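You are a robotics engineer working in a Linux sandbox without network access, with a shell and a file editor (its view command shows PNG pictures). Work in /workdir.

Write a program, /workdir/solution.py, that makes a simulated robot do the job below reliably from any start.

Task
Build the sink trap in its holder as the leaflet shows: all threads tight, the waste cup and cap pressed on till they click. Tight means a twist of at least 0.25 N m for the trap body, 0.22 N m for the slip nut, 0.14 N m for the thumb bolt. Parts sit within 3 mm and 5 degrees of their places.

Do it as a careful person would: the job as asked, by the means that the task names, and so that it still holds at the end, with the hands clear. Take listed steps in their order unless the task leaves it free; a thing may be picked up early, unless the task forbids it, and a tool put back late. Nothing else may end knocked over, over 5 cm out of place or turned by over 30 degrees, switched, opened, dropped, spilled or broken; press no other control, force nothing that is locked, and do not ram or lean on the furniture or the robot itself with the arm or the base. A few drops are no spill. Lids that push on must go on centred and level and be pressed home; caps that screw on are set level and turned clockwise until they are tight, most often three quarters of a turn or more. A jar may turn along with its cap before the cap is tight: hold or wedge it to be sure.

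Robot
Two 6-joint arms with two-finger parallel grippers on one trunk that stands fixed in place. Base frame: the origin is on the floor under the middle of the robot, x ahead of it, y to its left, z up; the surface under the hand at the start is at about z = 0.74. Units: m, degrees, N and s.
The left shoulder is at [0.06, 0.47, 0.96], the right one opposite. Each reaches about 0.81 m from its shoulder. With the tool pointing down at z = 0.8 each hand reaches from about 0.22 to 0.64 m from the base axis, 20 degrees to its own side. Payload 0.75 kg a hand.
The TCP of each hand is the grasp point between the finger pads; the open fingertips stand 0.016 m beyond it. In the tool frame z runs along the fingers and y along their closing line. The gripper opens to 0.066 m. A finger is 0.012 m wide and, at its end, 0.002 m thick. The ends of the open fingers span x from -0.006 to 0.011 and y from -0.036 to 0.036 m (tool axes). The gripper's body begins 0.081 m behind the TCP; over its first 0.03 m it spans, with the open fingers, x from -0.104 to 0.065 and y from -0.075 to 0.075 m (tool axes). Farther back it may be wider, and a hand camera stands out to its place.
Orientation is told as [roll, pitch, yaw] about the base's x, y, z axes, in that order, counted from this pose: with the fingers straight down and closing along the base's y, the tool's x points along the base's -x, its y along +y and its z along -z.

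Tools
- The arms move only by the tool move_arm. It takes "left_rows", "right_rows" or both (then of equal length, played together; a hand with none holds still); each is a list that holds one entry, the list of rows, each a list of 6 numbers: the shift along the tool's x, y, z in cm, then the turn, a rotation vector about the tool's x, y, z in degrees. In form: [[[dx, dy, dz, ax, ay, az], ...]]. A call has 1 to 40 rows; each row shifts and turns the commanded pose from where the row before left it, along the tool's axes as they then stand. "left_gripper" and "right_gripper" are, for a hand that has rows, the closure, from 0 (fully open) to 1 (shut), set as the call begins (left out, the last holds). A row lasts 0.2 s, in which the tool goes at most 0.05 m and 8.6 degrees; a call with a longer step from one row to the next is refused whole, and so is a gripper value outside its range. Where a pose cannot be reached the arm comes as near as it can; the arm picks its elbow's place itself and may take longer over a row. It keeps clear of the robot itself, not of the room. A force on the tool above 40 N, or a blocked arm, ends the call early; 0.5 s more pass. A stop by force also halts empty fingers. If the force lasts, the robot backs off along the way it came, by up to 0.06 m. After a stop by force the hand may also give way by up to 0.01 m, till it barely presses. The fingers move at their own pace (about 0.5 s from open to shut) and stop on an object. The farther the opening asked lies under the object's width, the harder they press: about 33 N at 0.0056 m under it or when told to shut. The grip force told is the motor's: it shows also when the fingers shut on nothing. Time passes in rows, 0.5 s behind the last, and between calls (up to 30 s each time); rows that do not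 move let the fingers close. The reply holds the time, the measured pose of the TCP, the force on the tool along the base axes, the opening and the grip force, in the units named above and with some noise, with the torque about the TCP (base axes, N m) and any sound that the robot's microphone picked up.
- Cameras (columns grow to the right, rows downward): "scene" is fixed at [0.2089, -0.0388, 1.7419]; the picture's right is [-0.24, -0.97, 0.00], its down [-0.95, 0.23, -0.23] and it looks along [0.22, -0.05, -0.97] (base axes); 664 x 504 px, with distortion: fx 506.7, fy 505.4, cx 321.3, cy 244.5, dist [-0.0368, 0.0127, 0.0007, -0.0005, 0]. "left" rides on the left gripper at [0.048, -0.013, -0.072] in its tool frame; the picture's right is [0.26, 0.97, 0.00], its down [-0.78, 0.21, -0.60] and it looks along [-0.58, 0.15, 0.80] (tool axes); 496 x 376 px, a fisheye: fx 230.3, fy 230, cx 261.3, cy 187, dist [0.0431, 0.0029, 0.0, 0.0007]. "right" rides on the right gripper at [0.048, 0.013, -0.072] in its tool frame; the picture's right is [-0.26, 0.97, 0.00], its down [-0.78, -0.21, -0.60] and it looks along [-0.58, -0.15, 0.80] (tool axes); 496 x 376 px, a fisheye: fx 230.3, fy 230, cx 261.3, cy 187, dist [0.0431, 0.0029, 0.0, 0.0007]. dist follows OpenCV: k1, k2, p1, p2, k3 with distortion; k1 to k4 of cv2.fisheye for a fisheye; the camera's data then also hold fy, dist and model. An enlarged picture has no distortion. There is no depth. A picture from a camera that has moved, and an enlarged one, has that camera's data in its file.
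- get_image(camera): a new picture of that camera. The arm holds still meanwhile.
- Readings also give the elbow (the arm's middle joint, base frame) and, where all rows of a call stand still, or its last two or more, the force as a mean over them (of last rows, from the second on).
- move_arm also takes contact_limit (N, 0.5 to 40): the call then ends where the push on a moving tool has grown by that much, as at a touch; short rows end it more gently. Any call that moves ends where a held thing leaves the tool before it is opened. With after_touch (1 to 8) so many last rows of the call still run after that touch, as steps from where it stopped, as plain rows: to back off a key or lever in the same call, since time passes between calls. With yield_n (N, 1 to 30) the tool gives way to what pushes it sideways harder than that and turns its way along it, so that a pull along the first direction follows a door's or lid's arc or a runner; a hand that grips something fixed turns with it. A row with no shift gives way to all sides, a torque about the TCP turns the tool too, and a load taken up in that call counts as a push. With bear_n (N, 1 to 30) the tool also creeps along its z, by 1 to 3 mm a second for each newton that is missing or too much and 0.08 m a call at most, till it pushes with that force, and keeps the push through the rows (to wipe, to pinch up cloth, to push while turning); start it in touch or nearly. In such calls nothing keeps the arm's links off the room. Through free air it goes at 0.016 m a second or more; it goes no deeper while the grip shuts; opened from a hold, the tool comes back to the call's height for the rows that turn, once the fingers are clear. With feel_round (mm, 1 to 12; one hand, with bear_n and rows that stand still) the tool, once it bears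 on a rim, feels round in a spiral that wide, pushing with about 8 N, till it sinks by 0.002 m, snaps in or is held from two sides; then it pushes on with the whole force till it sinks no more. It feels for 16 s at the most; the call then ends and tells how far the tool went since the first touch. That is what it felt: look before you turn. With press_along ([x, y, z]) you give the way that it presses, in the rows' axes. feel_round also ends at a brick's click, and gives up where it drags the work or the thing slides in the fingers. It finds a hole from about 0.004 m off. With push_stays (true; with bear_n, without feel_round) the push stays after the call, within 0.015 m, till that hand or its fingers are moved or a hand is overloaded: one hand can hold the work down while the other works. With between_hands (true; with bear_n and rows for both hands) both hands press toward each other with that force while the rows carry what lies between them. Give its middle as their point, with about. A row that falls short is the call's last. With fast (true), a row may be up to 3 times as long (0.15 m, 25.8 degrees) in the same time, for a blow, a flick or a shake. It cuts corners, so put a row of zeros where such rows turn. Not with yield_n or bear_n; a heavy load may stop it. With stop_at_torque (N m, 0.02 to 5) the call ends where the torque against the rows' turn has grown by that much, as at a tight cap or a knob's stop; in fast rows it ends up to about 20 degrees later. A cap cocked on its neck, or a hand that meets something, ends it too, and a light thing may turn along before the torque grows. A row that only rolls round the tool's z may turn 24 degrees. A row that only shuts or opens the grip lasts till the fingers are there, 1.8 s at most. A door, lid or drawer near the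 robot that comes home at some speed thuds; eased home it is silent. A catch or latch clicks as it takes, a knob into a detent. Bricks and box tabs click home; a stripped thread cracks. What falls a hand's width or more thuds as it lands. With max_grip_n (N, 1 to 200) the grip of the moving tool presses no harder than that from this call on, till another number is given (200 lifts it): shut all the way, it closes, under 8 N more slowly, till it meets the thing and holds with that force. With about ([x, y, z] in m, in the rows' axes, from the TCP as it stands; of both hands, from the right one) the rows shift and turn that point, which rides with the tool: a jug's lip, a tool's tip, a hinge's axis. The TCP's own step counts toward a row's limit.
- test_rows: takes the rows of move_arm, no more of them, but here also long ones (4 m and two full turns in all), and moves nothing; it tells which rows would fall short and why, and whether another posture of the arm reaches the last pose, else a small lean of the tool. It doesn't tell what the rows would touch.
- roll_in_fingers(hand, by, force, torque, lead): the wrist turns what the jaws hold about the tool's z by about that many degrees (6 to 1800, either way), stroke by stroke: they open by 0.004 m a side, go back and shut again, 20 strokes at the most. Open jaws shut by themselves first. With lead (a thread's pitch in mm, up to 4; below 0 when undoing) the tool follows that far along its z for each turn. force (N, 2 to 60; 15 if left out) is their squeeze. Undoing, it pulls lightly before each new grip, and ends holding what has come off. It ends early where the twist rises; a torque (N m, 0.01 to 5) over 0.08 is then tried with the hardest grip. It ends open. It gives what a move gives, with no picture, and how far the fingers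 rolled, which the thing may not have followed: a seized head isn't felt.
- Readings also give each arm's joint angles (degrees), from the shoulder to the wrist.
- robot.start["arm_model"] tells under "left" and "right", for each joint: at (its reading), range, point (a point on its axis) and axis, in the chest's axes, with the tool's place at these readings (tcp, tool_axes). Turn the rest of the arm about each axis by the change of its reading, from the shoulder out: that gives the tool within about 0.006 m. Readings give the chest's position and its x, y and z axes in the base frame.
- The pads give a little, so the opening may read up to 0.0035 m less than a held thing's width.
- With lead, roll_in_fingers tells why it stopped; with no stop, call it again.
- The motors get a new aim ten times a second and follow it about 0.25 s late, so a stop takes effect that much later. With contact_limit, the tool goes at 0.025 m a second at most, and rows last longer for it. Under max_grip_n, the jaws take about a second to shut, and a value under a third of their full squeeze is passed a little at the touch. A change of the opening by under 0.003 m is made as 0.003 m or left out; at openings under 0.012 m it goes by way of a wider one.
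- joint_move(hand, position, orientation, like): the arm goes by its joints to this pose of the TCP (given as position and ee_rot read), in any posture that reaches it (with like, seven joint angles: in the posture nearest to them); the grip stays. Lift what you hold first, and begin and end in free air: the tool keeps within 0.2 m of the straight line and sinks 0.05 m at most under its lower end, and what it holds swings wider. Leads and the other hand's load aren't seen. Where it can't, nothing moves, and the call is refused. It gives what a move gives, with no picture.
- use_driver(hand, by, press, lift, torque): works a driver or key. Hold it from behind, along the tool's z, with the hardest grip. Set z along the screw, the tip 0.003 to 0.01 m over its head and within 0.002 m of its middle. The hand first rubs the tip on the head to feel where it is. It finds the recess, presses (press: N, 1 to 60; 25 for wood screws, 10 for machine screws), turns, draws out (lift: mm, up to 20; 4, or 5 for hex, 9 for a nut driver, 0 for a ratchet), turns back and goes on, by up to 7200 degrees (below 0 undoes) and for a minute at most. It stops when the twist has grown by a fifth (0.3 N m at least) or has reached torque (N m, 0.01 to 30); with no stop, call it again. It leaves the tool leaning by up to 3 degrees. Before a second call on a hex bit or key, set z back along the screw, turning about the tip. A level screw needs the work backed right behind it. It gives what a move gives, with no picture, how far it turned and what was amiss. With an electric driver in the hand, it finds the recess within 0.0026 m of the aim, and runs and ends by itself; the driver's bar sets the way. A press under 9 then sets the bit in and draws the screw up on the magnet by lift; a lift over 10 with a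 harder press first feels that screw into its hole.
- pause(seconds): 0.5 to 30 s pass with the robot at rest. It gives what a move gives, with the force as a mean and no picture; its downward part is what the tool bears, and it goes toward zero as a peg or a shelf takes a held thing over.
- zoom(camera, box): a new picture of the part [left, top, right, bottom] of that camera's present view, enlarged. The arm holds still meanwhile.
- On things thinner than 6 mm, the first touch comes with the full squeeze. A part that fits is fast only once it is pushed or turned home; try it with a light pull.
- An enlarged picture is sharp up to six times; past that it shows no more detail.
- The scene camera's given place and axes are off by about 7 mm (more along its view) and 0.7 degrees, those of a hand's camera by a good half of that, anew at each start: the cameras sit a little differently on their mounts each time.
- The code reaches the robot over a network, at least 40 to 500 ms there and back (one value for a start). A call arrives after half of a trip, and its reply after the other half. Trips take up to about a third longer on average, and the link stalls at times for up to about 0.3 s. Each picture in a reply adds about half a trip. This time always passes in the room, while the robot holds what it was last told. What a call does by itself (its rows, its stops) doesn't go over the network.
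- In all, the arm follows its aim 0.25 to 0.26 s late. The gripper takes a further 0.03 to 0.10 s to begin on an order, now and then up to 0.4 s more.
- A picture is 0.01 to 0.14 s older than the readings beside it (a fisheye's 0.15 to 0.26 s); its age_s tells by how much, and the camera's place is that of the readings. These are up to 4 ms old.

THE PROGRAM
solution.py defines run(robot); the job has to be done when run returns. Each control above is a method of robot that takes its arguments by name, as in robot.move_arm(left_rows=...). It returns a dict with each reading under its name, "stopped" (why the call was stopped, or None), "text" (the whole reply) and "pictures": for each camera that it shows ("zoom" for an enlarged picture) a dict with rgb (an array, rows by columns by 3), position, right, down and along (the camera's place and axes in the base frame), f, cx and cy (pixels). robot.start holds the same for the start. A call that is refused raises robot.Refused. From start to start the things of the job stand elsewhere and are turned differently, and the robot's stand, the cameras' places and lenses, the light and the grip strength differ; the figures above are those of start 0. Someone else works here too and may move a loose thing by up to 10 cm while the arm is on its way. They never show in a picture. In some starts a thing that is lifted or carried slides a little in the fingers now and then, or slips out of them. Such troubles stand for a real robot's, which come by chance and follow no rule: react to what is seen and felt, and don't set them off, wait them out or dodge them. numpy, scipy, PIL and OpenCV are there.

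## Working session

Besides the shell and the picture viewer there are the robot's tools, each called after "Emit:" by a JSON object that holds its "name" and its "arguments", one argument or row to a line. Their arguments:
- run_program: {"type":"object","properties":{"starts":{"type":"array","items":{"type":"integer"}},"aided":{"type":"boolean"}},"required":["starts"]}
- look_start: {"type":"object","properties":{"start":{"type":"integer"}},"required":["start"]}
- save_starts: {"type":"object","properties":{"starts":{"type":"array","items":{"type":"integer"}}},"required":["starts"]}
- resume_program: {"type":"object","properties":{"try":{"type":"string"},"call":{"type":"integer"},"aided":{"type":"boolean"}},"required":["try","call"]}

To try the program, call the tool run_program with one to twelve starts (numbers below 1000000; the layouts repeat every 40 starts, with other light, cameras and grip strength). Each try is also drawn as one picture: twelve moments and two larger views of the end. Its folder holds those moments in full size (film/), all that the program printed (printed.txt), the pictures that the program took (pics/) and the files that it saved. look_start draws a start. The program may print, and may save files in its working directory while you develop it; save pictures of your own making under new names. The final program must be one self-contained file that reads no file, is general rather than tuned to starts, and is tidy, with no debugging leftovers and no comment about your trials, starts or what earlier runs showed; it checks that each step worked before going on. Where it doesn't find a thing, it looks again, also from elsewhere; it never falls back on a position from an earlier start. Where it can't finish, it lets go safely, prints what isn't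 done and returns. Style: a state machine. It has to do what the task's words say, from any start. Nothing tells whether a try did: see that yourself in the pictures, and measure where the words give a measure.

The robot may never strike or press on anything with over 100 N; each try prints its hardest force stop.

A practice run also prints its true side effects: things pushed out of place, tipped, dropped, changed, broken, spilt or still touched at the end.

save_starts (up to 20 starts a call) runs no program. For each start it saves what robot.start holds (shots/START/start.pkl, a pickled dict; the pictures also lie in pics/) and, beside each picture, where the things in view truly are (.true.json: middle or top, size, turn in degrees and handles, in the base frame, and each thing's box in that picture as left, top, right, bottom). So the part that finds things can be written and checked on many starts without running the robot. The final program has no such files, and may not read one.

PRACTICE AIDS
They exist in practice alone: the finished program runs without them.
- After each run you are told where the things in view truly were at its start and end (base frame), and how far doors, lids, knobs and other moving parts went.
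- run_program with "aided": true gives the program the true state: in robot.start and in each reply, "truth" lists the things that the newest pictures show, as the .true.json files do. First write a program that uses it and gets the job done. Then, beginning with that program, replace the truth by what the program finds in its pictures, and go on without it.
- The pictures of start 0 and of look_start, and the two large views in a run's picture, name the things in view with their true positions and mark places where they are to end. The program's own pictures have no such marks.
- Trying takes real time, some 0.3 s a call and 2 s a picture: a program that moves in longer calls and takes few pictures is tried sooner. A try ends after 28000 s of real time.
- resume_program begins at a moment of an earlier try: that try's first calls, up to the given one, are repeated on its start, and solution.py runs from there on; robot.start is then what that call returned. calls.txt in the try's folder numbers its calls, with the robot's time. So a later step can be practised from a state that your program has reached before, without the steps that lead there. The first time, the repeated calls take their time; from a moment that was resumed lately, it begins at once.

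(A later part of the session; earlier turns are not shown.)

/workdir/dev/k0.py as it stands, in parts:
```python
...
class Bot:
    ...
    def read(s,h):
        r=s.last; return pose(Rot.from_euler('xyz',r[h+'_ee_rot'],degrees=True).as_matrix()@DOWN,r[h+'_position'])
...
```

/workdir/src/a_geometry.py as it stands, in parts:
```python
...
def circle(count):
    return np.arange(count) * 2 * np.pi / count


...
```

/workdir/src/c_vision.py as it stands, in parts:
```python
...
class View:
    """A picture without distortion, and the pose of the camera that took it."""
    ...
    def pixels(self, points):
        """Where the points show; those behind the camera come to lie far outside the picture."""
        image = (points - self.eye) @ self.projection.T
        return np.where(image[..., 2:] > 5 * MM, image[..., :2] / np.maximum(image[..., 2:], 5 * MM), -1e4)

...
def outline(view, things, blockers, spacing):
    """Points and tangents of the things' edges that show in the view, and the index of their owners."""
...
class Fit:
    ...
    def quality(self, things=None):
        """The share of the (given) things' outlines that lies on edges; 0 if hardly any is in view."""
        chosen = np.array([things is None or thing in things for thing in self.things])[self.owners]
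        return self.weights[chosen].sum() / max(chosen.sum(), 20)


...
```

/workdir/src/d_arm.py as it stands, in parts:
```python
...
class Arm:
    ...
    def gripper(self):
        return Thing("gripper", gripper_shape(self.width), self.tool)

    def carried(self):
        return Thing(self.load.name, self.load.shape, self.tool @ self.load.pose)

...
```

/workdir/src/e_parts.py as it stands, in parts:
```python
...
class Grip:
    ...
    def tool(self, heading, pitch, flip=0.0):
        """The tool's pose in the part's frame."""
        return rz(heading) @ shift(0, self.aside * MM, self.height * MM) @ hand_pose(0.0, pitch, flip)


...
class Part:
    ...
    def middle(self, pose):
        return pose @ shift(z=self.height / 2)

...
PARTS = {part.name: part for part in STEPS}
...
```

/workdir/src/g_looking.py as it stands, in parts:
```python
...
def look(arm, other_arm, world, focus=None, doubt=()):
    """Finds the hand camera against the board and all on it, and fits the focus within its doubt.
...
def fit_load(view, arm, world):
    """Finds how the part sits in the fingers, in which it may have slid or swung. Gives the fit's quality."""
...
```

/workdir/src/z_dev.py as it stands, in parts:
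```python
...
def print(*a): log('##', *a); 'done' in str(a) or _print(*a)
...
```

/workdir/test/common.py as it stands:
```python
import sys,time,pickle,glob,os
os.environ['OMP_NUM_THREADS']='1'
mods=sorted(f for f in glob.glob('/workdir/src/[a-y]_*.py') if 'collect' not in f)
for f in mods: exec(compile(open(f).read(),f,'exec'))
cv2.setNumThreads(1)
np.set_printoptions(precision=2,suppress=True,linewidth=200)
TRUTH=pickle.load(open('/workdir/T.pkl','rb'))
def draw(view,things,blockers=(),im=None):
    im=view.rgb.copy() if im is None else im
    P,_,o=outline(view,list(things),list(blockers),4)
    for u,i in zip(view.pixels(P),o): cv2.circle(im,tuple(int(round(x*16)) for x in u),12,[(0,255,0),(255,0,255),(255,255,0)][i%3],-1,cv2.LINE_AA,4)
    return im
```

Emit:
{"name": "run_program", "arguments": {
  "starts": [0,4,2,7,14,26],
  "aided": true
}}

```text
start 0: the program ran to its end; ended at 1518 s after 810 calls; force stops 0; side effects: none; picture: runs/033_start0/film.png
truly, at the start (base frame, m): sediment cup middle [0.553, 0.01, 0.776], turned -90.0 degrees; sealing ring middle [0.458, 0.01, 0.757], turned -90.0 degrees; dip tube middle [0.344, -0.081, 0.795], turned 86.0 degrees; red washer middle [0.345, -0.011, 0.751], turned -49.0 degrees; sealing ring middle [0.458, -0.24, 0.757], turned -90.0 degrees; waste strainer middle [0.533, -0.368, 0.756], turned 129.0 degrees; trap body middle [0.526, 0.102, 0.776], turned 51.0 degrees; slip nut middle [0.34, -0.161, 0.758], turned 0.0 degrees; waste cup middle [0.553, -0.24, 0.768], turned -90.0 degrees; thumb bolt middle [0.318, 0.16, 0.75], turned 129.0 degrees; waste cap middle [0.363, -0.291, 0.755], turned 10.0 degrees; blue work board middle [0.468, -0.115, 0.751], turned -90.0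 degrees; trap holder middle [0.503, -0.115, 0.762], turned -90.0 degrees
truly, at the end (base frame, m): sediment cup middle [0.503, -0.116, 0.786], turned 180.0 degrees; sealing ring middle [0.502, -0.116, 0.804], turned -65.0 degrees; dip tube middle [0.503, -0.116, 0.886], turned 61.0 degrees; red washer middle [0.503, -0.115, 0.877], turned -159.0 degrees; sealing ring middle [0.504, -0.116, 0.959], turned -9.0 degrees; waste strainer middle [0.503, -0.117, 0.955], turned 58.0 degrees; trap body middle [0.488, -0.116, 0.84], turned -89.0 degrees; slip nut middle [0.503, -0.116, 0.875], turned -57.0 degrees; waste cup middle [0.503, -0.116, 0.94], turned 172.0 degrees; thumb bolt middle [0.503, -0.116, 0.958], turned -77.0 degrees; waste cap middle [0.418, -0.345, 0.755], turned 15.0 degrees; blue work board middle [0.468, -0.115, 0.751], turned -90.0 degrees; trap holder middle [0.503, -0.115, 0.762], turned -90.0 degrees; sink trap leaflet middle [0.76, -0.15, 0.873], turned -90.0 degrees
trap body: the left arm was stopped: out of reach
trap body: it is not where it was
waste cap: it is not where it was

start 4: the program ran to its end; ended at 1032 s after 582 calls; force stops 0; side effects: bt seal1 is still touched; picture: runs/033_start4/film.png
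truly, at the start (base frame, m): sediment cup middle [0.553, 0.11, 0.776], turned -90.0 degrees; sealing ring middle [0.458, 0.11, 0.757], turned -90.0 degrees; dip tube middle [0.338, 0.184, 0.795], turned -66.0 degrees; red washer middle [0.377, 0.082, 0.751], turned 8.0 degrees; sealing ring middle [0.458, -0.14, 0.757], turned -90.0 degrees; waste strainer middle [0.554, -0.291, 0.754], turned 92.0 degrees; trap body middle [0.538, 0.205, 0.782], turned -90.0 degrees; slip nut middle [0.324, -0.06, 0.757], turned -32.0 degrees; waste cup middle [0.553, -0.14, 0.768], turned -90.0 degrees; thumb bolt middle [0.402, -0.028, 0.758], turned 80.0 degrees; waste cap middle [0.372, -0.243, 0.755], turned -166.0 degrees; blue work board middle [0.468, -0.015, 0.751], turned -90.0 degrees; trap holder middle [0.503, -0.015, 0.762], turned -90.0 degrees
truly, at the end (base frame, m): sediment cup middle [0.503, -0.015, 0.786], turned -91.0 degrees; sealing ring middle [0.502, -0.016, 0.804], turned -141.0 degrees; dip tube middle [0.503, -0.016, 0.886], turned 3.0 degrees; red washer middle [0.503, -0.016, 0.877], turned 18.0 degrees; sealing ring middle [0.399, 0.495, 1.032], turned 35.0 degrees; waste strainer middle [0.554, -0.291, 0.753], turned 91.0 degrees; trap body middle [0.488, -0.017, 0.84], turned -84.0 degrees; slip nut middle [0.503, -0.015, 0.875], turned -119.0 degrees; waste cup middle [0.503, -0.016, 0.94], turned -140.0 degrees; thumb bolt middle [0.403, -0.026, 0.758], turned 71.0 degrees; waste cap middle [0.372, -0.243, 0.755], turned -166.0 degrees
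upper sealing ring: it does not sit right
upper sealing ring: there is no place to put it down
upper sealing ring: there is no place to put it down
upper sealing ring: there is no place to put it down
upper sealing ring: there is no place to put it down
upper sealing ring: there is no place to put it down
upper sealing ring: there is no place to put it down
upper sealing ring: there is no place to put it down
upper sealing ring: there is no place to put it down
upper sealing ring: there is no place to put it down

start 2: the program ran to its end; ended at 1553 s after 875 calls; force stops 0; side effects: none; picture: runs/033_start2/film.png
truly, at the start (base frame, m): sediment cup middle [0.603, 0.11, 0.776], turned -90.0 degrees; sealing ring middle [0.508, 0.11, 0.757], turned -90.0 degrees; dip tube middle [0.396, 0.191, 0.795], turned 28.0 degrees; red washer middle [0.394, -0.062, 0.751], turned 34.0 degrees; sealing ring middle [0.508, -0.14, 0.757], turned -90.0 degrees; waste strainer middle [0.599, -0.272, 0.756], turned 28.0 degrees; trap body middle [0.588, 0.205, 0.782], turned -90.0 degrees; slip nut middle [0.405, 0.048, 0.758], turned -118.0 degrees; waste cup middle [0.603, -0.14, 0.768], turned -90.0 degrees; thumb bolt middle [0.381, -0.158, 0.758], turned 16.0 degrees; waste cap middle [0.369, -0.27, 0.753], turned -83.0 degrees; blue work board middle [0.518, -0.015, 0.751], turned -90.0 degrees; trap holder middle [0.553, -0.015, 0.762], turned -90.0 degrees
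truly, at the end (base frame, m): sediment cup middle [0.553, -0.015, 0.786], turned 180.0 degrees; sealing ring middle [0.552, -0.016, 0.804], turned -172.0 degrees; dip tube middle [0.554, -0.015, 0.886], turned 109.0 degrees; red washer middle [0.554, -0.016, 0.877], turned -74.0 degrees; sealing ring middle [0.553, -0.015, 0.959], turned -41.0 degrees; waste strainer middle [0.554, -0.014, 0.955], turned 105.0 degrees; trap body middle [0.538, -0.017, 0.84], turned -82.0 degrees; slip nut middle [0.553, -0.015, 0.875], turned -71.0 degrees; waste cup middle [0.554, -0.015, 0.94], turned -127.0 degrees; thumb bolt middle [0.554, -0.015, 0.958], turned -84.0 degrees; waste cap middle [0.367, -0.271, 0.752], turned -86.0 degrees; trap holder middle [0.553, -0.016, 0.762], turned -90.0 degrees; blue work board middle [0.518, -0.016, 0.751], turned -90.0 degrees; sink trap leaflet middle [0.783, 0.054, 0.873], turned -92.0 degrees

start 7: the program ran to its end; ended at 1343 s after 706 calls; force stops 1, the hardest at 40 N; side effects: none; picture: runs/033_start7/film.png
truly, at the start (base frame, m): sediment cup middle [0.498, 0.042, 0.776], turned 84.0 degrees; sealing ring middle [0.408, 0.01, 0.757], turned -90.0 degrees; dip tube middle [0.401, 0.087, 0.795], turned -88.0 degrees; red washer middle [0.329, 0.116, 0.751], turned -28.0 degrees; sealing ring middle [0.408, -0.24, 0.757], turned -90.0 degrees; waste strainer middle [0.476, -0.322, 0.756], turned 35.0 degrees; trap body middle [0.49, 0.139, 0.776], turned 77.0 degrees; slip nut middle [0.323, -0.07, 0.758], turned -90.0 degrees; waste cup middle [0.503, -0.24, 0.768], turned -90.0 degrees; thumb bolt middle [0.296, 0.01, 0.758], turned 2.0 degrees; waste cap middle [0.321, -0.223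, 0.755], turned 47.0 degrees; blue work board middle [0.418, -0.115, 0.751], turned -90.0 degrees; trap holder middle [0.453, -0.115, 0.762], turned -90.0 degrees; sink trap leaflet middle [0.701, -0.13, 0.873], turned -83.0 degrees
truly, at the end (base frame, m): sediment cup middle [0.453, -0.114, 0.786], turned 0.0 degrees; sealing ring middle [0.452, -0.114, 0.804], turned -140.0 degrees; dip tube middle [0.453, -0.114, 0.886], turned -159.0 degrees; red washer middle [0.453, -0.114, 0.877], turned -135.0 degrees; sealing ring middle [0.453, -0.117, 0.961], turned 26.0 degrees; waste strainer middle [0.454, -0.114, 0.957], turned 152.0 degrees; trap body middle [0.468, -0.111, 0.84], turned 100.0 degrees; slip nut middle [0.453, -0.114, 0.875], turned -92.0 degrees; waste cup middle [0.453, -0.114, 0.939], turned 159.0 degrees; thumb bolt middle [0.453, -0.114, 0.961], turned -75.0 degrees; waste cap middle [0.453, -0.114, 0.98], turned -78.0 degrees
trap body: the left arm was stopped: stopped in row 17 (left hand): the force on the tool passed its limit at 40 N (the readings are from after the stop); the commanded pose is now the measured one
red washer: it is not where it was
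waste strainer: the right arm was stopped: stopped in row 8 (right hand): the held thing left the tool; the commanded pose is now the measured one
The sink trap is built.

start 14: the program ran to its end; ended at 581 s after 261 calls; force stops 0; side effects: bt body on the floor; picture: runs/033_start14/film.png
truly, at the start (base frame, m): sediment cup middle [0.553, 0.01, 0.776], turned -90.0 degrees; sealing ring middle [0.458, 0.01, 0.757], turned -90.0 degrees; dip tube middle [0.357, 0.217, 0.756], turned 179.0 degrees; red washer middle [0.407, 0.09, 0.751], turned -84.0 degrees; sealing ring middle [0.458, -0.24, 0.757], turned -90.0 degrees; waste strainer middle [0.57, -0.366, 0.756], turned -33.0 degrees; trap body middle [0.562, 0.137, 0.776], turned 127.0 degrees; slip nut middle [0.361, -0.237, 0.758], turned 75.0 degrees; waste cup middle [0.553, -0.24, 0.768], turned -90.0 degrees; thumb bolt middle [0.435, 0.153, 0.758], turned 36.0 degrees; waste cap middle [0.366, -0.391, 0.752], turned -180.0 degrees; blue work board middle [0.468, -0.115, 0.751], turned -90.0 degrees; trap holder middle [0.503, -0.115, 0.762], turned -90.0 degrees
truly, at the end (base frame, m): sediment cup middle [0.503, -0.115, 0.786], turned -180.0 degrees; sealing ring middle [0.503, -0.115, 0.804], turned -16.0 degrees; dip tube middle [0.357, 0.217, 0.756], turned 179.0 degrees; red washer middle [0.407, 0.09, 0.751], turned -84.0 degrees; sealing ring middle [0.458, -0.24, 0.757], turned -90.0 degrees; waste strainer middle [0.57, -0.366, 0.756], turned -33.0 degrees; trap body middle [0.368, 0.806, 0.034], turned -100.0 degrees; slip nut middle [0.361, -0.237, 0.758], turned 75.0 degrees; waste cup middle [0.553, -0.24, 0.768], turned -90.0 degrees;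 thumb bolt middle [0.435, 0.153, 0.758], turned 36.0 degrees; waste cap middle [0.366, -0.391, 0.752], turned -180.0 degrees
trap body: the left hand's camera does not see what it should
trap body: the left hand's camera does not see what it should
trap body: the left hand's camera does not see what it should
trap body: the left hand's camera does not see what it should
trap body: the left hand's camera does not see what it should
trap body: the left hand's camera does not see what it should
trap body: the left hand's camera does not see what it should
trap body: the left arm was stopped: stopped in row 14 (left hand): the held thing left the tool; the commanded pose is now the measured one
trap body: it is not where it was
trap body: it is not where it was

start 26: the program ran to its end; ended at 1708 s after 1095 calls; force stops 0; side effects: none; picture: runs/033_start26/film.png
truly, at the start (base frame, m): sediment cup middle [0.589, 0.154, 0.776], turned 176.0 degrees; sealing ring middle [0.508, 0.16, 0.757], turned -90.0 degrees; dip tube middle [0.422, 0.041, 0.795], turned 12.0 degrees; red washer middle [0.445, 0.228, 0.751], turned -153.0 degrees; sealing ring middle [0.508, -0.09, 0.757], turned -90.0 degrees; waste strainer middle [0.666, -0.243, 0.753], turned -160.0 degrees; trap body middle [0.588, 0.255, 0.782], turned -90.0 degrees; slip nut middle [0.369, -0.142, 0.756], turned -142.0 degrees; waste cup middle [0.611, -0.144, 0.768], turned 71.0 degrees; thumb bolt middle [0.515, -0.204, 0.758], turned 3.0 degrees; waste cap middle [0.408, -0.222, 0.755], turned -103.0 degrees; blue work board middle [0.518, 0.035, 0.751], turned -90.0 degrees; trap holder middle [0.553, 0.035, 0.762], turned -90.0 degrees
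truly, at the end (base frame, m): sediment cup middle [0.555, 0.035, 0.786], turned 180.0 degrees; sealing ring middle [0.556, 0.034, 0.804], turned -146.0 degrees; dip tube middle [0.555, 0.035, 0.886], turned 67.0 degrees; red washer middle [0.555, 0.034, 0.877], turned -38.0 degrees; sealing ring middle [0.555, 0.035, 0.959], turned -38.0 degrees; waste strainer middle [0.555, 0.035, 0.955], turned -96.0 degrees; trap body middle [0.54, 0.033, 0.84], turned -84.0 degrees; slip nut middle [0.555, 0.035, 0.875], turned -89.0 degrees; waste cup middle [0.555, 0.035, 0.94], turned 37.0 degrees; thumb bolt middle [0.555, 0.035, 0.958], turned -116.0 degrees; waste cap middle [0.409, -0.222, 0.755], turned -103.0 degrees; trap holder middle [0.554, 0.035, 0.762], turned -90.0 degrees; blue work board middle [0.519, 0.035, 0.751], turned -90.0 degrees; sink trap leaflet middle [0.795, 0.046, 0.873], turned -86.0 degrees
red washer: it is not where it was
thumb bolt: it does not go in
thumb bolt: it does not go in
thumb bolt: the left arm cannot follow its path
```

```bash
cd /workdir; for s in 0 2; do echo == $s; grep -E "^[a-z#]|STOP|SOUND|sweep|pick|sits" runs/033_start$s/out.txt | grep -vE "^(plan|take|inspect)" | cut -c1-150 | tail -n +8; done
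```

```text
== 0
insert [lower sealing ring] call 55 t104.8 real 265 cpu 19
  sits True [-0.4  0.3 53.9] level 54.0 tilt 0.3
## lower sealing ring: done
  pick left 112 cost 8.7 at [ 491.1  104.3  776.7] tilt 90 rest [ 557.9   82.4  776.4] 90
  pick left 100 cost 12.0 at [ 495.1  106.4  776.9] tilt 90 rest [ 415.1  205.2  768.4] 90
  pick left 112 cost 8.6 at [ 496.1  106.6  776.7] tilt 90 rest [ 557.9   82.4  776.4] 90
  pick left 112f cost 11.2 at [ 496.3  110.1  777.2] tilt 90 rest [ 415.1  205.2  768.4] 90
   STOP 85 move_arm ['left hand out of reach, approached as far as the arm can: row 13 (row 13: joint 2 at its end (1 is at the shoulder); short by 0.
## trap body: the left arm was stopped: out of reach
recover [trap body] call 86 t192.0 real 436 cpu 46
survey [trap body] call 88 t195.1 real 441 cpu 46
  pick left 112f cost 9.0 at [ 497.1  110.6  774.9] tilt 86 rest [ 557.9   82.4  776.4] 90
stage [trap body] call 109 t240.3 real 554 cpu 55
  pick right 52f cost 3.7 at [ 558.7   81.3  776.4] tilt 90 
## trap body: it is not where it was
recover [trap body] call 121 t270.2 real 621 cpu 58
survey [trap body] call 121 t270.2 real 621 cpu 58
  pick right 52f cost 4.2 at [ 579.    64.6  776.5] tilt 90 
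insert [trap body] call 143 t304.4 real 689 cpu 65
  sits True [  0.1   0.1  64. ] level 65.7 tilt 0.2
screw [trap body] call 179 t359.6 real 842 cpu 69
  sweep right 28 0 start 100 span 120 cost 3.0
  sits True [-0.7  0.1 60.7] level 58.0 tilt 1.3
## trap body: done
  pick right 36 cost 0.0 at [343.9 -85.8 748. ] tilt 0 
insert [dip tube] call 282 t553.8 real 1305 cpu 75
  sits True [-2.6 -0.4 90.6] level 91.0 tilt 3.7
## dip tube: done
  pick right 36 cost 0.0 at [345.9 -15.6 750.4] tilt 8 
insert [red washer] call 308 t600.3 real 1387 cpu 79
  sits True [   0.3    0.5  125.6] level 126.0 tilt 0.5
## red washer: done
  pick right 36 cost 0.0 at [ 339.3 -165.7  748.1] tilt 0 
insert [slip nut] call 340 t662.4 real 1521 cpu 82
  sits True [ -0.2  -0.1 125. ] level 124.8 tilt 0.5
screw [slip nut] call 363 t699.7 real 1626 cpu 85
  sweep right 28 0 start 100 span 120 cost 3.0
  sits True [  0.5  -0.4 117.7] level 117.3 tilt 0.5
## slip nut: done
  pick right 36 cost 0.0 at [ 552.  -246.7  748.2] tilt 1 
insert [waste cup] call 445 t875.9 real 1873 cpu 89
   SOUND 463 ['heard: snap']
  sits True [ -0.3   0.3 170.7] level 175.0 tilt 0.5
## waste cup: done
  pick right 36 cost 0.1 at [ 456.7 -245.8  755.5] tilt 0 
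insert [upper sealing ring] call 478 t933.1 real 1939 cpu 93
  sits False [   1.5    0.9  211.6] level 209.4 tilt 2.1
  sits True [  2.4  -0.3 208.9] level 209.4 tilt 2.5
## upper sealing ring: done
  pick right 36 cost 0.0 at [ 531.  -374.8  748. ] tilt 0 
insert [waste strainer] call 509 t990.8 real 2000 cpu 98
  sits True [ -0.3  -0.4 198.6] level 199.0 tilt 0.2
## waste strainer: done
  pick left 68f cost 9.1 at [ 336.6  168.7  749.6] tilt 90 rest [ 404.6   29.4  757.6] 90
stage [thumb bolt] call 544 t1058.3 real 2069 cpu 104
  pick right 52f cost 2.2 at [ 405.4   28.3  757.6] tilt 90 
insert [thumb bolt] call 567 t1103.9 real 2111 cpu 106
  sits True [   0.5    0.6  194.3] level 193.9 tilt 0.8
screw [thumb bolt] call 582 t1133.1 real 2150 cpu 107
  sweep right 36 0 start 100 span 100 cost 3.8
  sits True [ -0.3  -0.1 189.8] level 191.0 tilt 0.4
## thumb bolt: done
  pick right 28 cost 0.1 at [ 361.3 -296.3  748. ] tilt 0 
## waste cap: it is not where it was
DEV STOP
== 2
insert [lower sealing ring] call 72 t134.3 real 291 cpu 21
  sits True [-0.4 -0.7 54.2] level 54.0 tilt 0.1
## lower sealing ring: done
  pick left 44 cost 1.1 at [ 616.4  198.8  748. ] tilt 1 
insert [trap body] call 100 t182.9 real 388 cpu 24
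  sits True [  0.3   0.2  64.9] level 65.7 tilt 2.2
screw [trap body] call 127 t223.9 real 510 cpu 28
  sweep left 44 0 start 350 span 70 cost 6.4
  sits True [ 0.7 -0.2 57.9] level 58.0 tilt 2.3
## trap body: done
  pick left 44 cost 0.9 at [ 411.2  185.1  747.8] tilt 1 
insert [dip tube] call 259 t475.8 real 1071 cpu 39
  sits True [-1.8  1.7 90.8] level 91.0 tilt 3.8
## dip tube: done
  pick right 44 cost 0.3 at [409.5 -66.6 749.1] tilt 8 
insert [red washer] call 293 t540.3 real 1190 cpu 44
  sits True [   0.     0.5  125.3] level 126.0 tilt 0.2
## red washer: done
  pick right 44 cost 0.6 at [ 419.8   43.2  747.9] tilt 1 
insert [slip nut] call 324 t596.0 real 1302 cpu 47
  sits True [ -0.6  -0.1 124. ] level 124.8 tilt 0.6
screw [slip nut] call 356 t649.3 real 1403 cpu 49
  sweep right 44 0 start 85 span 80 cost 5.4
  sits True [ -0.2   0.1 117.2] level 117.1 tilt 0.2
## slip nut: done
  pick right 44 cost 0.4 at [ 617.4 -144.8  748.2] tilt 1 
insert [waste cup] call 471 t882.1 real 1695 cpu 56
   SOUND 492 ['heard: snap']
  sits True [ -0.5  -0.5 171.2] level 175.0 tilt 0.9
## waste cup: done
  pick right 44 cost 0.4 at [ 522.4 -144.2  755.3] tilt 0 
insert [upper sealing ring] call 508 t945.7 real 1763 cpu 59
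  sits True [   0.2    0.7  210.7] level 209.4 tilt 2.1
## upper sealing ring: done
  pick right 44 cost 0.4 at [ 613.4 -276.4  748. ] tilt 0 
insert [waste strainer] call 536 t995.5 real 1815 cpu 62
  sits True [ -0.    0.1 199.6] level 199.0 tilt 0.3
## waste strainer: done
  pick right 52 cost 0.9 at [ 389.8 -141.1  757.6] tilt 90 
insert [thumb bolt] call 559 t1036.7 real 1861 cpu 65
  sits True [ -0.1  -0.3 194.6] level 193.9 tilt 0.4
screw [thumb bolt] call 586 t1082.5 real 1922 cpu 70
  sweep right 52 0 start 85 span 60 cost 7.5
DEV STOP
```

```bash
cd /workdir; for s in 0 2 7 26; do echo == $s; grep -E "stroke|sweep" runs/033_start$s/out.txt | cut -c4-170 | awk '/sweep/{n=0} {n++; if (n<3 || NF>12) print}' ; done
```

```text
== 0
stroke#176 t355.5 turned 35 Mz 23 truth -115.0 0.848
weep right 28 0 start 100 span 120 cost 3.0
stroke#211 t406.0 turned 155 Mz 6 8 10 10 10 12 2 3 2 4 12 9 9 12 11 8 13 14 truth 126.0 0.846
stroke#269 t533.1 turned 1102 Mz 8 9 9 9 9 7 6 10 2 5 8 11 10 22 45 73 truth -91.0 0.84
stroke#390 t734.7 turned 155 Mz 11 11 10 9 2 -2 3 3 4 3 6 9 8 7 12 14 12 14 truth 157.0 0.881
stroke#615 t1191.0 turned 135 Mz 16 9 13 10 4 7 3 5 3 9 7 8 14 16 16 truth 110.0 0.963
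stroke#691 t1349.9 turned 1235 Mz 11 11 9 9 5 8 4 5 2 -2 4 8 10 11 13 truth 91.0 0.96
stroke#711 t1375.5 turned 1335 Mz 14 12 11 14 9 5 7 2 5 2 4 3 10 11 11 truth -9.0 0.96
stroke#733 t1403.4 turned 1435 Mz 12 6 10 11 9 12 5 6 4 5 3 4 8 9 10 truth -108.0 0.959
stroke#752 t1427.4 turned 1535 Mz 11 11 11 7 6 8 7 2 2 6 4 5 9 9 12 truth 151.0 0.959
stroke#771 t1450.8 turned 1635 Mz 10 11 10 8 8 7 4 4 3 -1 5 8 12 7 10 truth 53.0 0.959
stroke#789 t1473.4 turned 1735 Mz 11 9 9 7 8 10 8 2 -2 1 7 13 6 18 16 truth -46.0 0.958
stroke#800 t1490.2 turned 1768 Mz 18 19 28 25 23 truth -77.0 0.958
== 2
stroke#124 t219.8 turned 35 Mz 14 truth -108.0 0.847
weep left 44 0 start 350 span 70 cost 6.4
stroke#148 t256.7 turned 105 Mz 16 15 10 6 7 10 7 12 16 10 truth -177.0 0.847
stroke#246 t451.0 turned 1120 Mz 14 12 13 32 54 truth -83.0 0.84
stroke#381 t686.1 turned 115 Mz 11 17 14 6 11 -1 3 5 9 9 13 14 truth -177.0 0.882
stroke#618 t1140.7 turned 95 Mz 12 6 8 11 4 6 5 7 11 truth 146.0 0.963
stroke#741 t1373.6 turned 1235 Mz 13 16 10 11 7 5 0 5 11 truth 99.0 0.96
stroke#756 t1393.6 turned 1295 Mz 15 11 11 13 3 5 2 4 9 truth 39.0 0.96
stroke#770 t1412.2 turned 1355 Mz 14 16 13 15 8 5 6 10 11 truth -20.0 0.96
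stroke#782 t1427.9 turned 1415 Mz 16 15 14 5 7 6 -0 8 8 truth -77.0 0.959
stroke#796 t1446.6 turned 1475 Mz 15 14 9 10 3 8 4 6 10 truth -137.0 0.959
stroke#809 t1463.8 turned 1535 Mz 14 13 14 11 9 3 1 4 11 truth 165.0 0.959
stroke#823 t1481.5 turned 1595 Mz 18 16 12 9 9 4 -1 8 8 truth 106.0 0.959
stroke#835 t1497.2 turned 1655 Mz 13 10 13 13 9 4 8 7 8 truth 47.0 0.959
stroke#849 t1515.2 turned 1715 Mz 15 15 12 13 9 8 3 5 5 truth -11.0 0.959
stroke#861 t1530.7 turned 1775 Mz 15 13 10 9 8 1 2 18 21 truth -71.0 0.958
== 7
stroke#136 t283.8 turned 35 Mz 7 truth 75.0 0.847
weep right 28 0 start 80 span 120 cost 3.0
stroke#166 t325.8 turned 155 Mz 5 10 7 4 1 4 7 8 8 6 8 10 10 7 12 12 10 11 truth -42.0 0.846
stroke#227 t452.2 turned 1115 Mz 10 9 8 5 6 6 6 7 5 7 6 8 10 14 28 40 41 63 truth 100.0 0.84
stroke#355 t657.3 turned 155 Mz 12 14 11 13 8 10 7 9 8 5 5 4 7 3 3 6 9 5 truth 126.0 0.881
stroke#597 t1128.8 turned 135 Mz 13 12 17 10 13 9 8 10 4 7 5 2 2 4 4 truth 30.0 0.963
stroke#661 t1261.1 turned 1135 Mz 29 26 27 15 20 26 23 18 17 18 16 13 20 16 14 truth -63.0 0.961
stroke#674 t1277.1 turned 1195 Mz 23 20 25 30 20 16 22 27 19 truth -76.0 0.961
== 26
stroke#108 t178.7 turned 35 Mz 9 truth -111.0 0.847
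weep left 44 0 start 5 span 90 cost 4.8
stroke#134 t214.8 turned 125 Mz 14 11 9 13 6 5 0 8 11 8 17 16 20 truth 161.0 0.847
stroke#208 t362.7 turned 1094 Mz 14 12 15 8 8 7 5 9 18 50 truth -83.0 0.84
stroke#347 t585.5 turned 125 Mz 12 12 13 10 8 5 6 8 13 12 14 11 19 truth 157.0 0.882
stroke#798 t1320.1 turned 80 Mz 9 14 15 9 3 2 8 10 12 15 11 14 truth 126.0 0.963
stroke#843 t1400.2 turned 560 Mz 15 10 10 5 3 6 7 15 9 16 7 18 truth 3.0 0.962
stroke#859 t1419.2 turned 640 Mz 12 16 9 6 1 2 2 11 12 16 17 20 truth -76.0 0.962
stroke#874 t1437.3 turned 720 Mz 13 10 10 5 5 2 13 16 13 13 13 18 truth -157.0 0.962
stroke#891 t1457.5 turned 800 Mz 15 12 10 4 2 2 4 8 11 11 12 18 truth 125.0 0.961
stroke#906 t1475.8 turned 880 Mz 12 10 7 4 5 6 8 8 8 14 17 19 truth 43.0 0.961
stroke#924 t1497.2 turned 960 Mz 14 11 9 7 3 -2 8 15 14 14 14 15 truth -35.0 0.961
stroke#941 t1518.2 turned 1040 Mz 12 10 12 9 4 -0 10 12 9 15 13 19 truth -117.0 0.961
stroke#958 t1538.7 turned 1120 Mz 5 11 9 9 2 2 6 7 12 14 10 16 truth 163.0 0.96
stroke#973 t1556.9 turned 1200 Mz 14 12 9 7 2 3 10 13 8 14 16 19 truth 83.0 0.96
stroke#992 t1580.0 turned 1280 Mz 14 13 15 8 4 3 7 10 -3 18 18 17 truth 3.0 0.96
stroke#1008 t1599.6 turned 1360 Mz 7 11 11 9 6 0 9 6 12 14 15 16 truth -77.0 0.96
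stroke#1027 t1622.4 turned 1440 Mz 11 12 7 6 3 5 7 13 14 14 13 16 truth -157.0 0.96
stroke#1042 t1640.8 turned 1520 Mz 10 10 12 8 5 4 7 11 9 11 15 14 truth 124.0 0.959
stroke#1060 t1662.6 turned 1600 Mz 12 12 8 6 6 5 5 10 14 17 17 12 truth 42.0 0.959
stroke#1075 t1680.9 turned 1680 Mz 12 11 6 5 2 2 10 9 14 14 11 15 truth -37.0 0.959
stroke#1091 t1699.6 turned 1760 Mz 16 14 11 11 6 6 17 19 20 30 28 35 truth -116.0 0.959
```

```bash
cd /workdir; grep -n "" runs/033_start7/out.txt | sed -n '/lower sealing ring: done/,/trap body: done/p' | grep -v "glide\|stroke\|squeeze" | cut -c1-230 | head -50; grep -A1 -B6 STOP runs/033_start0/out.txt | cut -c1-330 | head -12;  python3 -c "
import pickle
s=pickle.load(open('shots/0/start.pkl','rb')); print([j['range'] for j in s['arm_model']['left']['joints']] if 'joints' in s['arm_model']['left'] else s['arm_model']['left'])"
```

```text
92:## lower sealing ring: done
93:plan [trap body] call 69 t115.9 real 313 cpu 19
94:  pick left 100 cost 14.2 at [ 442.8  130.8  776.5] tilt 90 rest [ 377.1  271.3  768.4] 90
95:take [trap body] call 69 t115.9 real 318 cpu 24
96:    travel#70 r 1 to[ -9.  -9. 106.   2.  73. -10.] off[-0.2 -0.3 -0.4 -0.   0.5 -0.2]
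97:    travel#71 l 1 to[-27.  27. 103. -48.  36.  15.] off[-0.1 -0.2  0.2  0.7 -0.  -0.5]
98:  look16 l q0.78 st0.82 d0.2° [ 1.8  0.2 -0.6] focus0.59 [ 6.9 10.7 -3.8] 75° err[  3.8 -16.5  -9. ] tilt 84/90 0.6s
100:plan [trap body] call 73 t134.6 real 345 cpu 25
101:  pick left 90 cost 14.0 at [ 449.8  141.4  772.7] tilt 84 rest [ 353.1  213.2  768.4] 90
102:take [trap body] call 73 t134.6 real 349 cpu 29
103:    travel#74 l 1 to[-24.  31.  95. -42.  46.  16.] off[ 0.2  0.1  0.  -0.1  0.1  0.1]
104:  look17 l q0.81 st0.83 d0.3° [ 1.1  0.2 -0.1] focus0.77 [-3.5  4.1  3.3] 24° err[ -2.  -17.1  -9.7] tilt 90/90 0.7s
106:plan [trap body] call 76 t143.1 real 362 cpu 30
107:  pick left 90 cost 14.8 at [ 446.3  145.5  776. ] tilt 90 rest [ 353.1  213.2  768.4] 90
108:take [trap body] call 76 t143.1 real 369 cpu 37
109:    travel#77 l 1 to[-13.  41.  95. -67.  62.  39.] off[ 0.  -0.1  0.2 -0.1 -0.3  0.1]
110:  look18 l q0.82 st0.84 d0.1° [-0.1 -0.4 -0.1] focus0.75 [-0.  -0.8 -0.2] 75° err[ 0.7 -2.2 -1.3] tilt 90/90 0.9s
112:plan [trap body] call 79 t155.5 real 385 cpu 38
113:  pick left 100 cost 14.2 at [ 446.2  144.7  775.9] tilt 90 rest [ 503.1  212.1  768.4] 90
114:take [trap body] call 79 t155.5 real 392 cpu 45
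115:    travel#80 l 1 to[-21.  28. 107. -62.  40.  32.] off[ 0.2  0.   0.2 -0.3  0.   0.5]
116:  look19 l q0.82 st0.84 d0.3° [-0.5 -0.3  0.4] focus0.79 [ 0.4  0.1 -0.4] 1° err[ 1.  -2.3 -2.2] tilt 90/90 0.8s
118:  look20 l q0.80 st0.83 d0.3° [ 0.5  0.3 -0.8] focus0.81 [-0.4  0.5  0.3] 0° err[ 0.6 -1.8 -1.8] tilt 91/90 0.6s
124:   load q0.84 w55.8 [-0.6 -0.5 -0. ] [-0.7 -0.8 -0.2] err[ 0.6 -0.5 -1.6] tilt 90/90
125:stage [trap body] call 89 t177.7 real 435 cpu 47
126:    travel#90 l 2 to[ -36.   37.   85.   21.   52. -139.] off[ 0.2  0.   0.2 -0.5 -0.1  0.6]
127:  look21 l q0.76 st0.00 d0.5° [ 0.4 -0.   0.2]  0.1s
128:   load q0.79 w55.0 [-3.5  0.1  0.7] [ 0.4 -0.1  1.9] err[ 1.6 -0.9 -1.4] tilt 90/90
131:  look22 l q0.66 st0.00 d0.2° [ 0.3 -1.2  0.4]  0.3s
132:   load q0.84 w55.0 [-0.2  0.  -0.1] [ 0. -0.  0.] err[ 1.7 -2.5 -0.5] tilt 90/90
135:plan [trap body] call 97 t196.2 real 480 cpu 48
136:  pick left 44 cost 10.1 at [ 503.4  212.2  768.4] tilt 90 
137:take [trap body] call 97 t196.2 real 482 cpu 50
138:    travel#98 l 2 to[  1.  37.  97. -56.  60. -55.] off[ 0.1  0.1 -0.3  0.1  0.1 -0.3]
139:  look23 l q0.80 st0.84 d0.3° [ 0.1 -0.1 -0.2] focus0.71 [-6.7  1.4 -1.1] 8° err[ 0.9 -1.2  1.5] tilt 88/90 0.4s
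141:  look24 l q0.79 st0.09 d0.1° [-0.   0.4  0.1] focus0.69 [ 0.5  0.4  0.4] 72° err[ 12.8  -0.1 -10.7] tilt 88/90 0.5s
142:   STOP 102 move_arm ["left joints allow a turn about the tool's z of: [100.0, -240.0]", 'stops so far: 1, the hardest at 40 N', 'stopped in row 17 (left hand): the force on the tool passed its limit at 40 N (the readings are 
143:## trap body: the left arm was stopped: stopped in row 17 (left hand): the force on the tool passed its limit at 40 N (the readings are from after the stop); the commanded pose is now the measured one
144:recover [trap body] call 103 t211.8 real 516 cpu 51
146:survey [trap body] call 105 t215.8 real 521 cpu 51
147:    travel#106 l 1 to[  9.  -9. 106.  -2.  73.  10.] off[-0.2 -0.1 -0.1 -0.  -0.1 -0.1]
148:    trap body err[ 1.  -0.3  0.2] tilt 90/90
149:    dip tube err[ 0.6 -0.1  0.4] tilt 0/0
150:    red washer err[ 0.5 -0.2  0.5] tilt 0/0
151:    slip nut err[-0.  -0.1  0.3] tilt 0/0
152:    waste cup err[ 0.4 -0.2  0.7] tilt 0/0
153:    upper sealing ring err[ 0.4 -0.4  0.3] tilt 0/0
154:    waste strainer err[ 0.5 -0.5  0.6] tilt 0/0
155:    thumb bolt err[ 0.8 -2.2 -0.3] tilt 90/90
156:    waste cap err[ 0.3 -0.3 -0.2] tilt 0/0
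    glide#81 z77.8 [-1.8  1.3 -3.3] 0.5° F[-0.4  1.5 -0.5]
plan [trap body] call 81 t170.2 real 397 cpu 39
  pick left 112f cost 11.2 at [ 496.3  110.1  777.2] tilt 90 rest [ 415.1  205.2  768.4] 90
take [trap body] call 81 t170.2 real 403 cpu 45
    travel#83 l 2 to[-58.  43.  80.  54.  60. 140.] off[ 0.   0.3 -0.5 -0.1  0.3  0.3]
  look19 l q0.76 st0.00 d1.7° [ 1.6  3.1  0. ] focus0.72 [ 0.8  0.4 -2.2] 83° err[-1.6 -4.5 -6.4] tilt 86/90 0.5s
   STOP 85 move_arm ['left hand out of reach, approached as far as the arm can: row 13 (row 13: joint 2 at its end (1 is at the shoulder); short by 0.003 m and 3.0 degrees)', "left joints allow a turn about the tool's z of: [40.0, -310.0]"]
## trap body: the left arm was stopped: out of reach
--
    travel#806 l 1 to[  9.  -9. 106.  -2.  73.  10.] off[-0.   0.2 -0.4 -0.4  0.   0.3]
    travel#807 r 1 to[ 52.  19. 120. -41.  53. 123.] off[-0.2 -0.   0.5 -0.1 -0.7 -0.3]
  look111 r q0.84 st0.89 d0.1° [ 1.   1.   0.8] focus0.75 [ 0.  -0.9  0.1] 3° err[-0.  -0.7  0.1] tilt 1/0 0.3s
{'at': [55.95, 35.89, 0.0, 55.68, 0.06, 89.32, 55.91], 'range': [[-175.0, 175.0], [-104.0, 70.0], [0.0, 0.0], [2.0, 178.0], [-175.0, 175.0], [-105.0, 126.0], [-175.0, 175.0]], 'point': [[0.06, 0.47, -0.048], [0.06, 0.47, 0.0], [0.06, 0.47, 0.0], [0.1855, 0.2843, 0.2081], [0.2975, 0.1187, 0.2026], [0.3534, 0.0358, 0.1999], [0.3524, 0.0371, 0.0952]], 'axis': [[0.0, 0.0, -1.0], [0.8285, 0.56, 0.0], [0.0, 0.0, 0.0], [0.8285, 0.56, 0.0], [-0.5598, 0.8282, 0.0274], [0.8285, 0.56, -0.0011], [0.0096, -0.0123, 0.9999]], 'slides': [False, False, False, False, False, False, False], 'tcp': [0.3516, 0.0383, 0.0002], 'tool_axes': [[-1.0, -0.0002, 0.0088], [0.0, 0.9999, 0.0123], [-0.0088, 0.0123, -0.9999]]}
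```

```bash
cd /workdir; cat mont.py; python3 mont.py 3 0.9 runs/033_start7/L/d{16,17,24}.jpg runs/033_start0/L/d{16,19,22}.jpg; grep -n "look\(1[5-9]\|2[0-9]\) " runs/033_start0/out.txt | cut -c1-200
```

```text
import sys
from PIL import Image, ImageDraw
def mont(files,out,cols=2,scale=1.0,label=True):
    ims=[Image.open(f).convert('RGB') for f in files]
    ims=[m.resize((int(m.width*scale),int(m.height*scale)),Image.LANCZOS) for m in ims]
    W=max(m.width for m in ims);H=max(m.height for m in ims)
    rows=(len(ims)+cols-1)//cols
    o=Image.new('RGB',(W*cols,H*rows))
    for i,m in enumerate(ims):
        o.paste(m,((i%cols)*W,(i//cols)*H))
        if label: ImageDraw.Draw(o).text(((i%cols)*W+3,(i//cols)*H+3),files[i].split('/')[-1],fill=(255,255,0))
    o.save(out)
if __name__=='__main__':
    mont(sys.argv[3:],'/tmp/m.png',int(sys.argv[1]),float(sys.argv[2]))
92:  look15 l q0.72 st0.00 d1.5° [-2.7 -3.7 -0.7] focus0.78 [ 4.1  1.9  0.2] 2° err[-1.3 -4.8  0.4] tilt 90/90 0.4s
94:  look16 l q0.73 st0.00 d0.0° [ 0.1  0.2  0.3] focus0.81 [-0.1  0.2  0. ] 84° err[-11.3 -17.7 -10.4] tilt 90/90 0.5s
100:  look17 l q0.78 st0.00 d0.1° [ 0.1  1.1  1.9] focus0.78 [ 1.   0.3 -0.2] 44° err[-3.8 -8.6 -8. ] tilt 90/90 0.3s
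106:  look18 l q0.83 st0.81 d0.6° [-0.6 -1.3 -0.8] focus0.80 [ 0.3  3.5  0.4] 75° err[-14.2 -19.2  -7.5] tilt 90/90 0.9s
112:  look19 l q0.76 st0.00 d1.7° [ 1.6  3.1  0. ] focus0.72 [ 0.8  0.4 -2.2] 83° err[-1.6 -4.5 -6.4] tilt 86/90 0.5s
132:  look20 l q0.81 st0.83 d0.4° [-1.4 -1.8  0.1] focus0.74 [-2.3 -1.3  1.3] 41° err[ -9.8 -12.2 -11.6] tilt 90/90 0.5s
134:  look21 l q0.79 st0.80 d0.4° [-0.3  0.7 -0.4] focus0.69 [ 0.6  2.4  1.1] 27° err[-5.8 -5.5 -8.8] tilt 91/90 0.5s
143:  look22 l q0.75 st0.71 d0.4° [ 0.4  0.6  0.3]  0.2s
146:  look23 l q0.78 st0.77 d0.1° [-0.2 -0.1  0.2]  0.1s
157:  look24 r q0.52 st0.73 d0.3° [ 0.6 -0.9  0.4] focus0.30 [ 0.  0.  0.] 0° err[-25.7  18.6   3.5] tilt 90/90 0.7s
175:  look25 r q0.72 st0.71 d0.3° [-0.8  1.1  0.2] focus0.66 [ 0.4  0.3  1.4] 4° err[ 0.6  1.   0.1] tilt 94/90 0.4s
177:  look26 r q0.73 st0.88 d0.1° [ 0.1  0.  -0.5] focus0.66 [ 0.8  0.2 -0.9] 4° err[ 0.6  1.3  0.6] tilt 90/90 0.4s
188:  look27 r q0.82 st0.84 d0.3° [-0.3 -1.3 -2.6]  0.3s
192:  look28 r q0.81 st0.81 d0.1° [-0.   0.2  0.8]  0.1s
197:  look29 r q0.79 st0.74 d0.1° [ 0.1 -0.  -0. ]  0.2s
```

View /tmp/m.png

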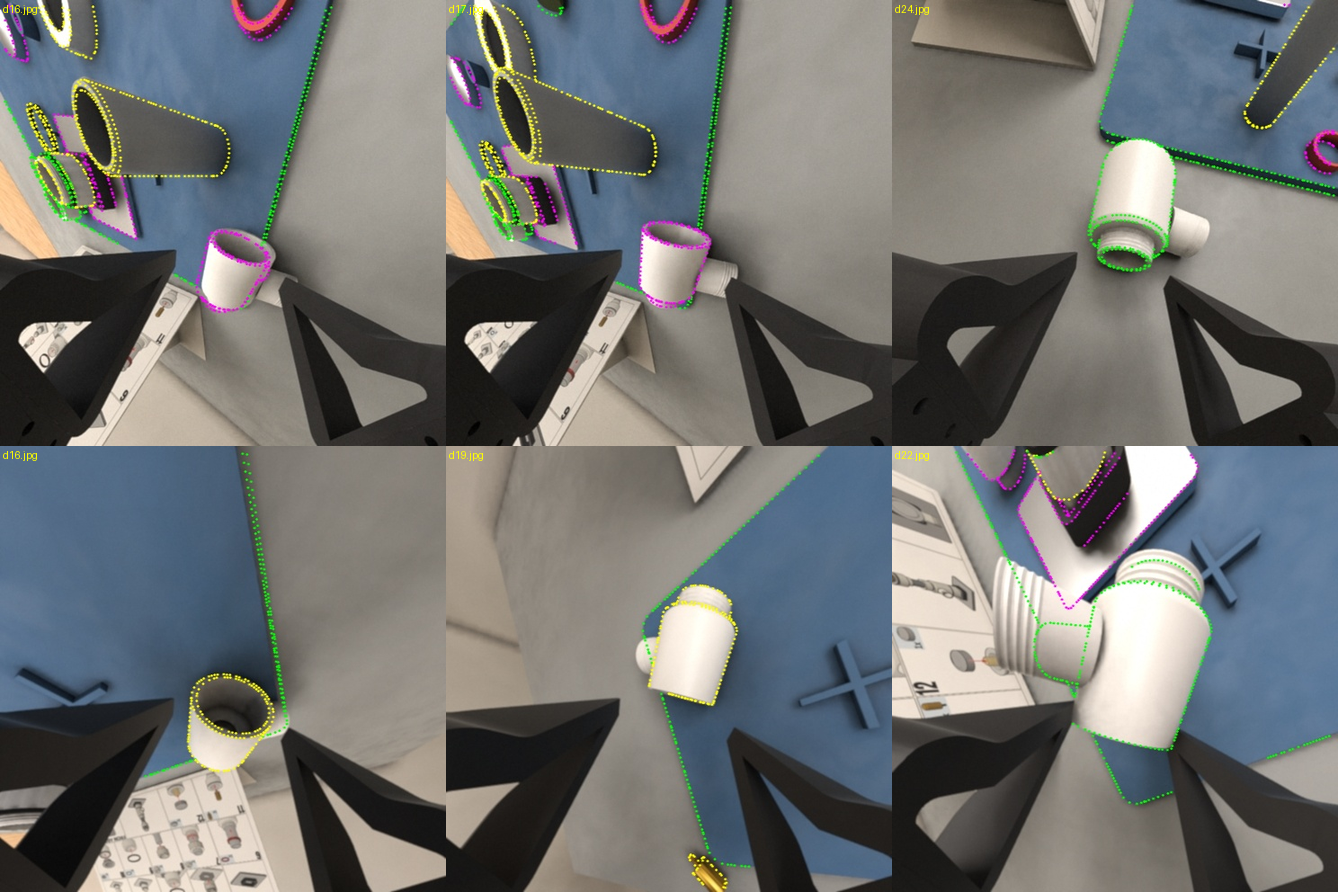

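```bash
cd /workdir; cat > test/replay.py <<'E'
exec(open('/workdir/test/common.py').read())
class RLink:
    def __init__(s): s.readings=None; s.sounds=[]
def undump(f,link=None):
    class U(pickle.Unpickler):
        def persistent_load(s,p): return link if p[0]=='link' else PARTS[p[1]] if p[0]=='part' else globals()[p[1]]
    return U(open(f,'rb')).load()
def load(run,n,k=0):
    link=RLink(); arm,other,world,focus,doubt,rd=undump(f'/workdir/runs/{run}/L/{n:03d}.pkl',link); link.readings=rd
    f=sorted(glob.glob(f'/workdir/runs/{run}/L/{n:03d}_*.png'))[k]; foc,c=undump(f[:-3]+'cam'); rgb=cv2.imread(f)[...,::-1]
    arm.picture=lambda: View(rgb,foc,c,arm.tool@arm.mount)
    return arm,other,world,focus,doubt
def big(view,things,blockers,centre,half=110,z=3,spacing=3):
    u=view.pixels(centre); x0,y0=(u-half).astype(int); M=np.array([[z,0,-z*x0+(z-1)/2],[0,z,-z*y0+(z-1)/2]],float)
    im=cv2.warpAffine(view.rgb,M,(2*half*z,2*half*z),flags=cv2.INTER_CUBIC)
    P,_,o=outline(view,list(things),list(blockers),spacing)
    for p,i in zip(view.pixels(P),o): cv2.circle(im,tuple(int(round(x*16)) for x in M@np.r_[p,1]),16,[(0,200,0),(255,0,255),(255,128,0)][i%3],-1,cv2.LINE_AA,4)
    return im
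def save(ims,cols=2):
    ims=list(ims)+[ims[0]*0]*(-len(ims)%cols)
    cv2.imwrite('/tmp/m.png',np.vstack([np.hstack(ims[i:i+cols]) for i in range(0,len(ims),cols)])[...,::-1])
E
cat > /tmp/a.py <<'E'
exec(open('/workdir/test/replay.py').read())
bs=best_spin; best_spin=lambda v,t,b:t.pose
ims=[]
for run,n in (('033_start7',24),('033_start0',16)):
    arm,other,w,f,d=load(run,n); fit=look(arm,other,w,f,d); print(fit.quality([f]))
    ims.append(big(fit.view,[f],[arm.gripper()],PARTS[f.name].middle(f.pose)[:3,3]))
for run,n in (('033_start7',22),('033_start26',20)):
    arm,other,w,f,d=load(run,n); fit=look(arm,other,w,f,d)
    if arm.load: print(fit_load(fit.view,arm,w))
    f=f or arm.carried()
    ims.append(big(fit.view,[f],[arm.gripper()],PARTS[f.name].middle(f.pose)[:3,3],165,2))
save(ims)
E
python3 /tmp/a.py
```

```text
0.6879063569216046
0.8111168100505399
0.83728572416908
```

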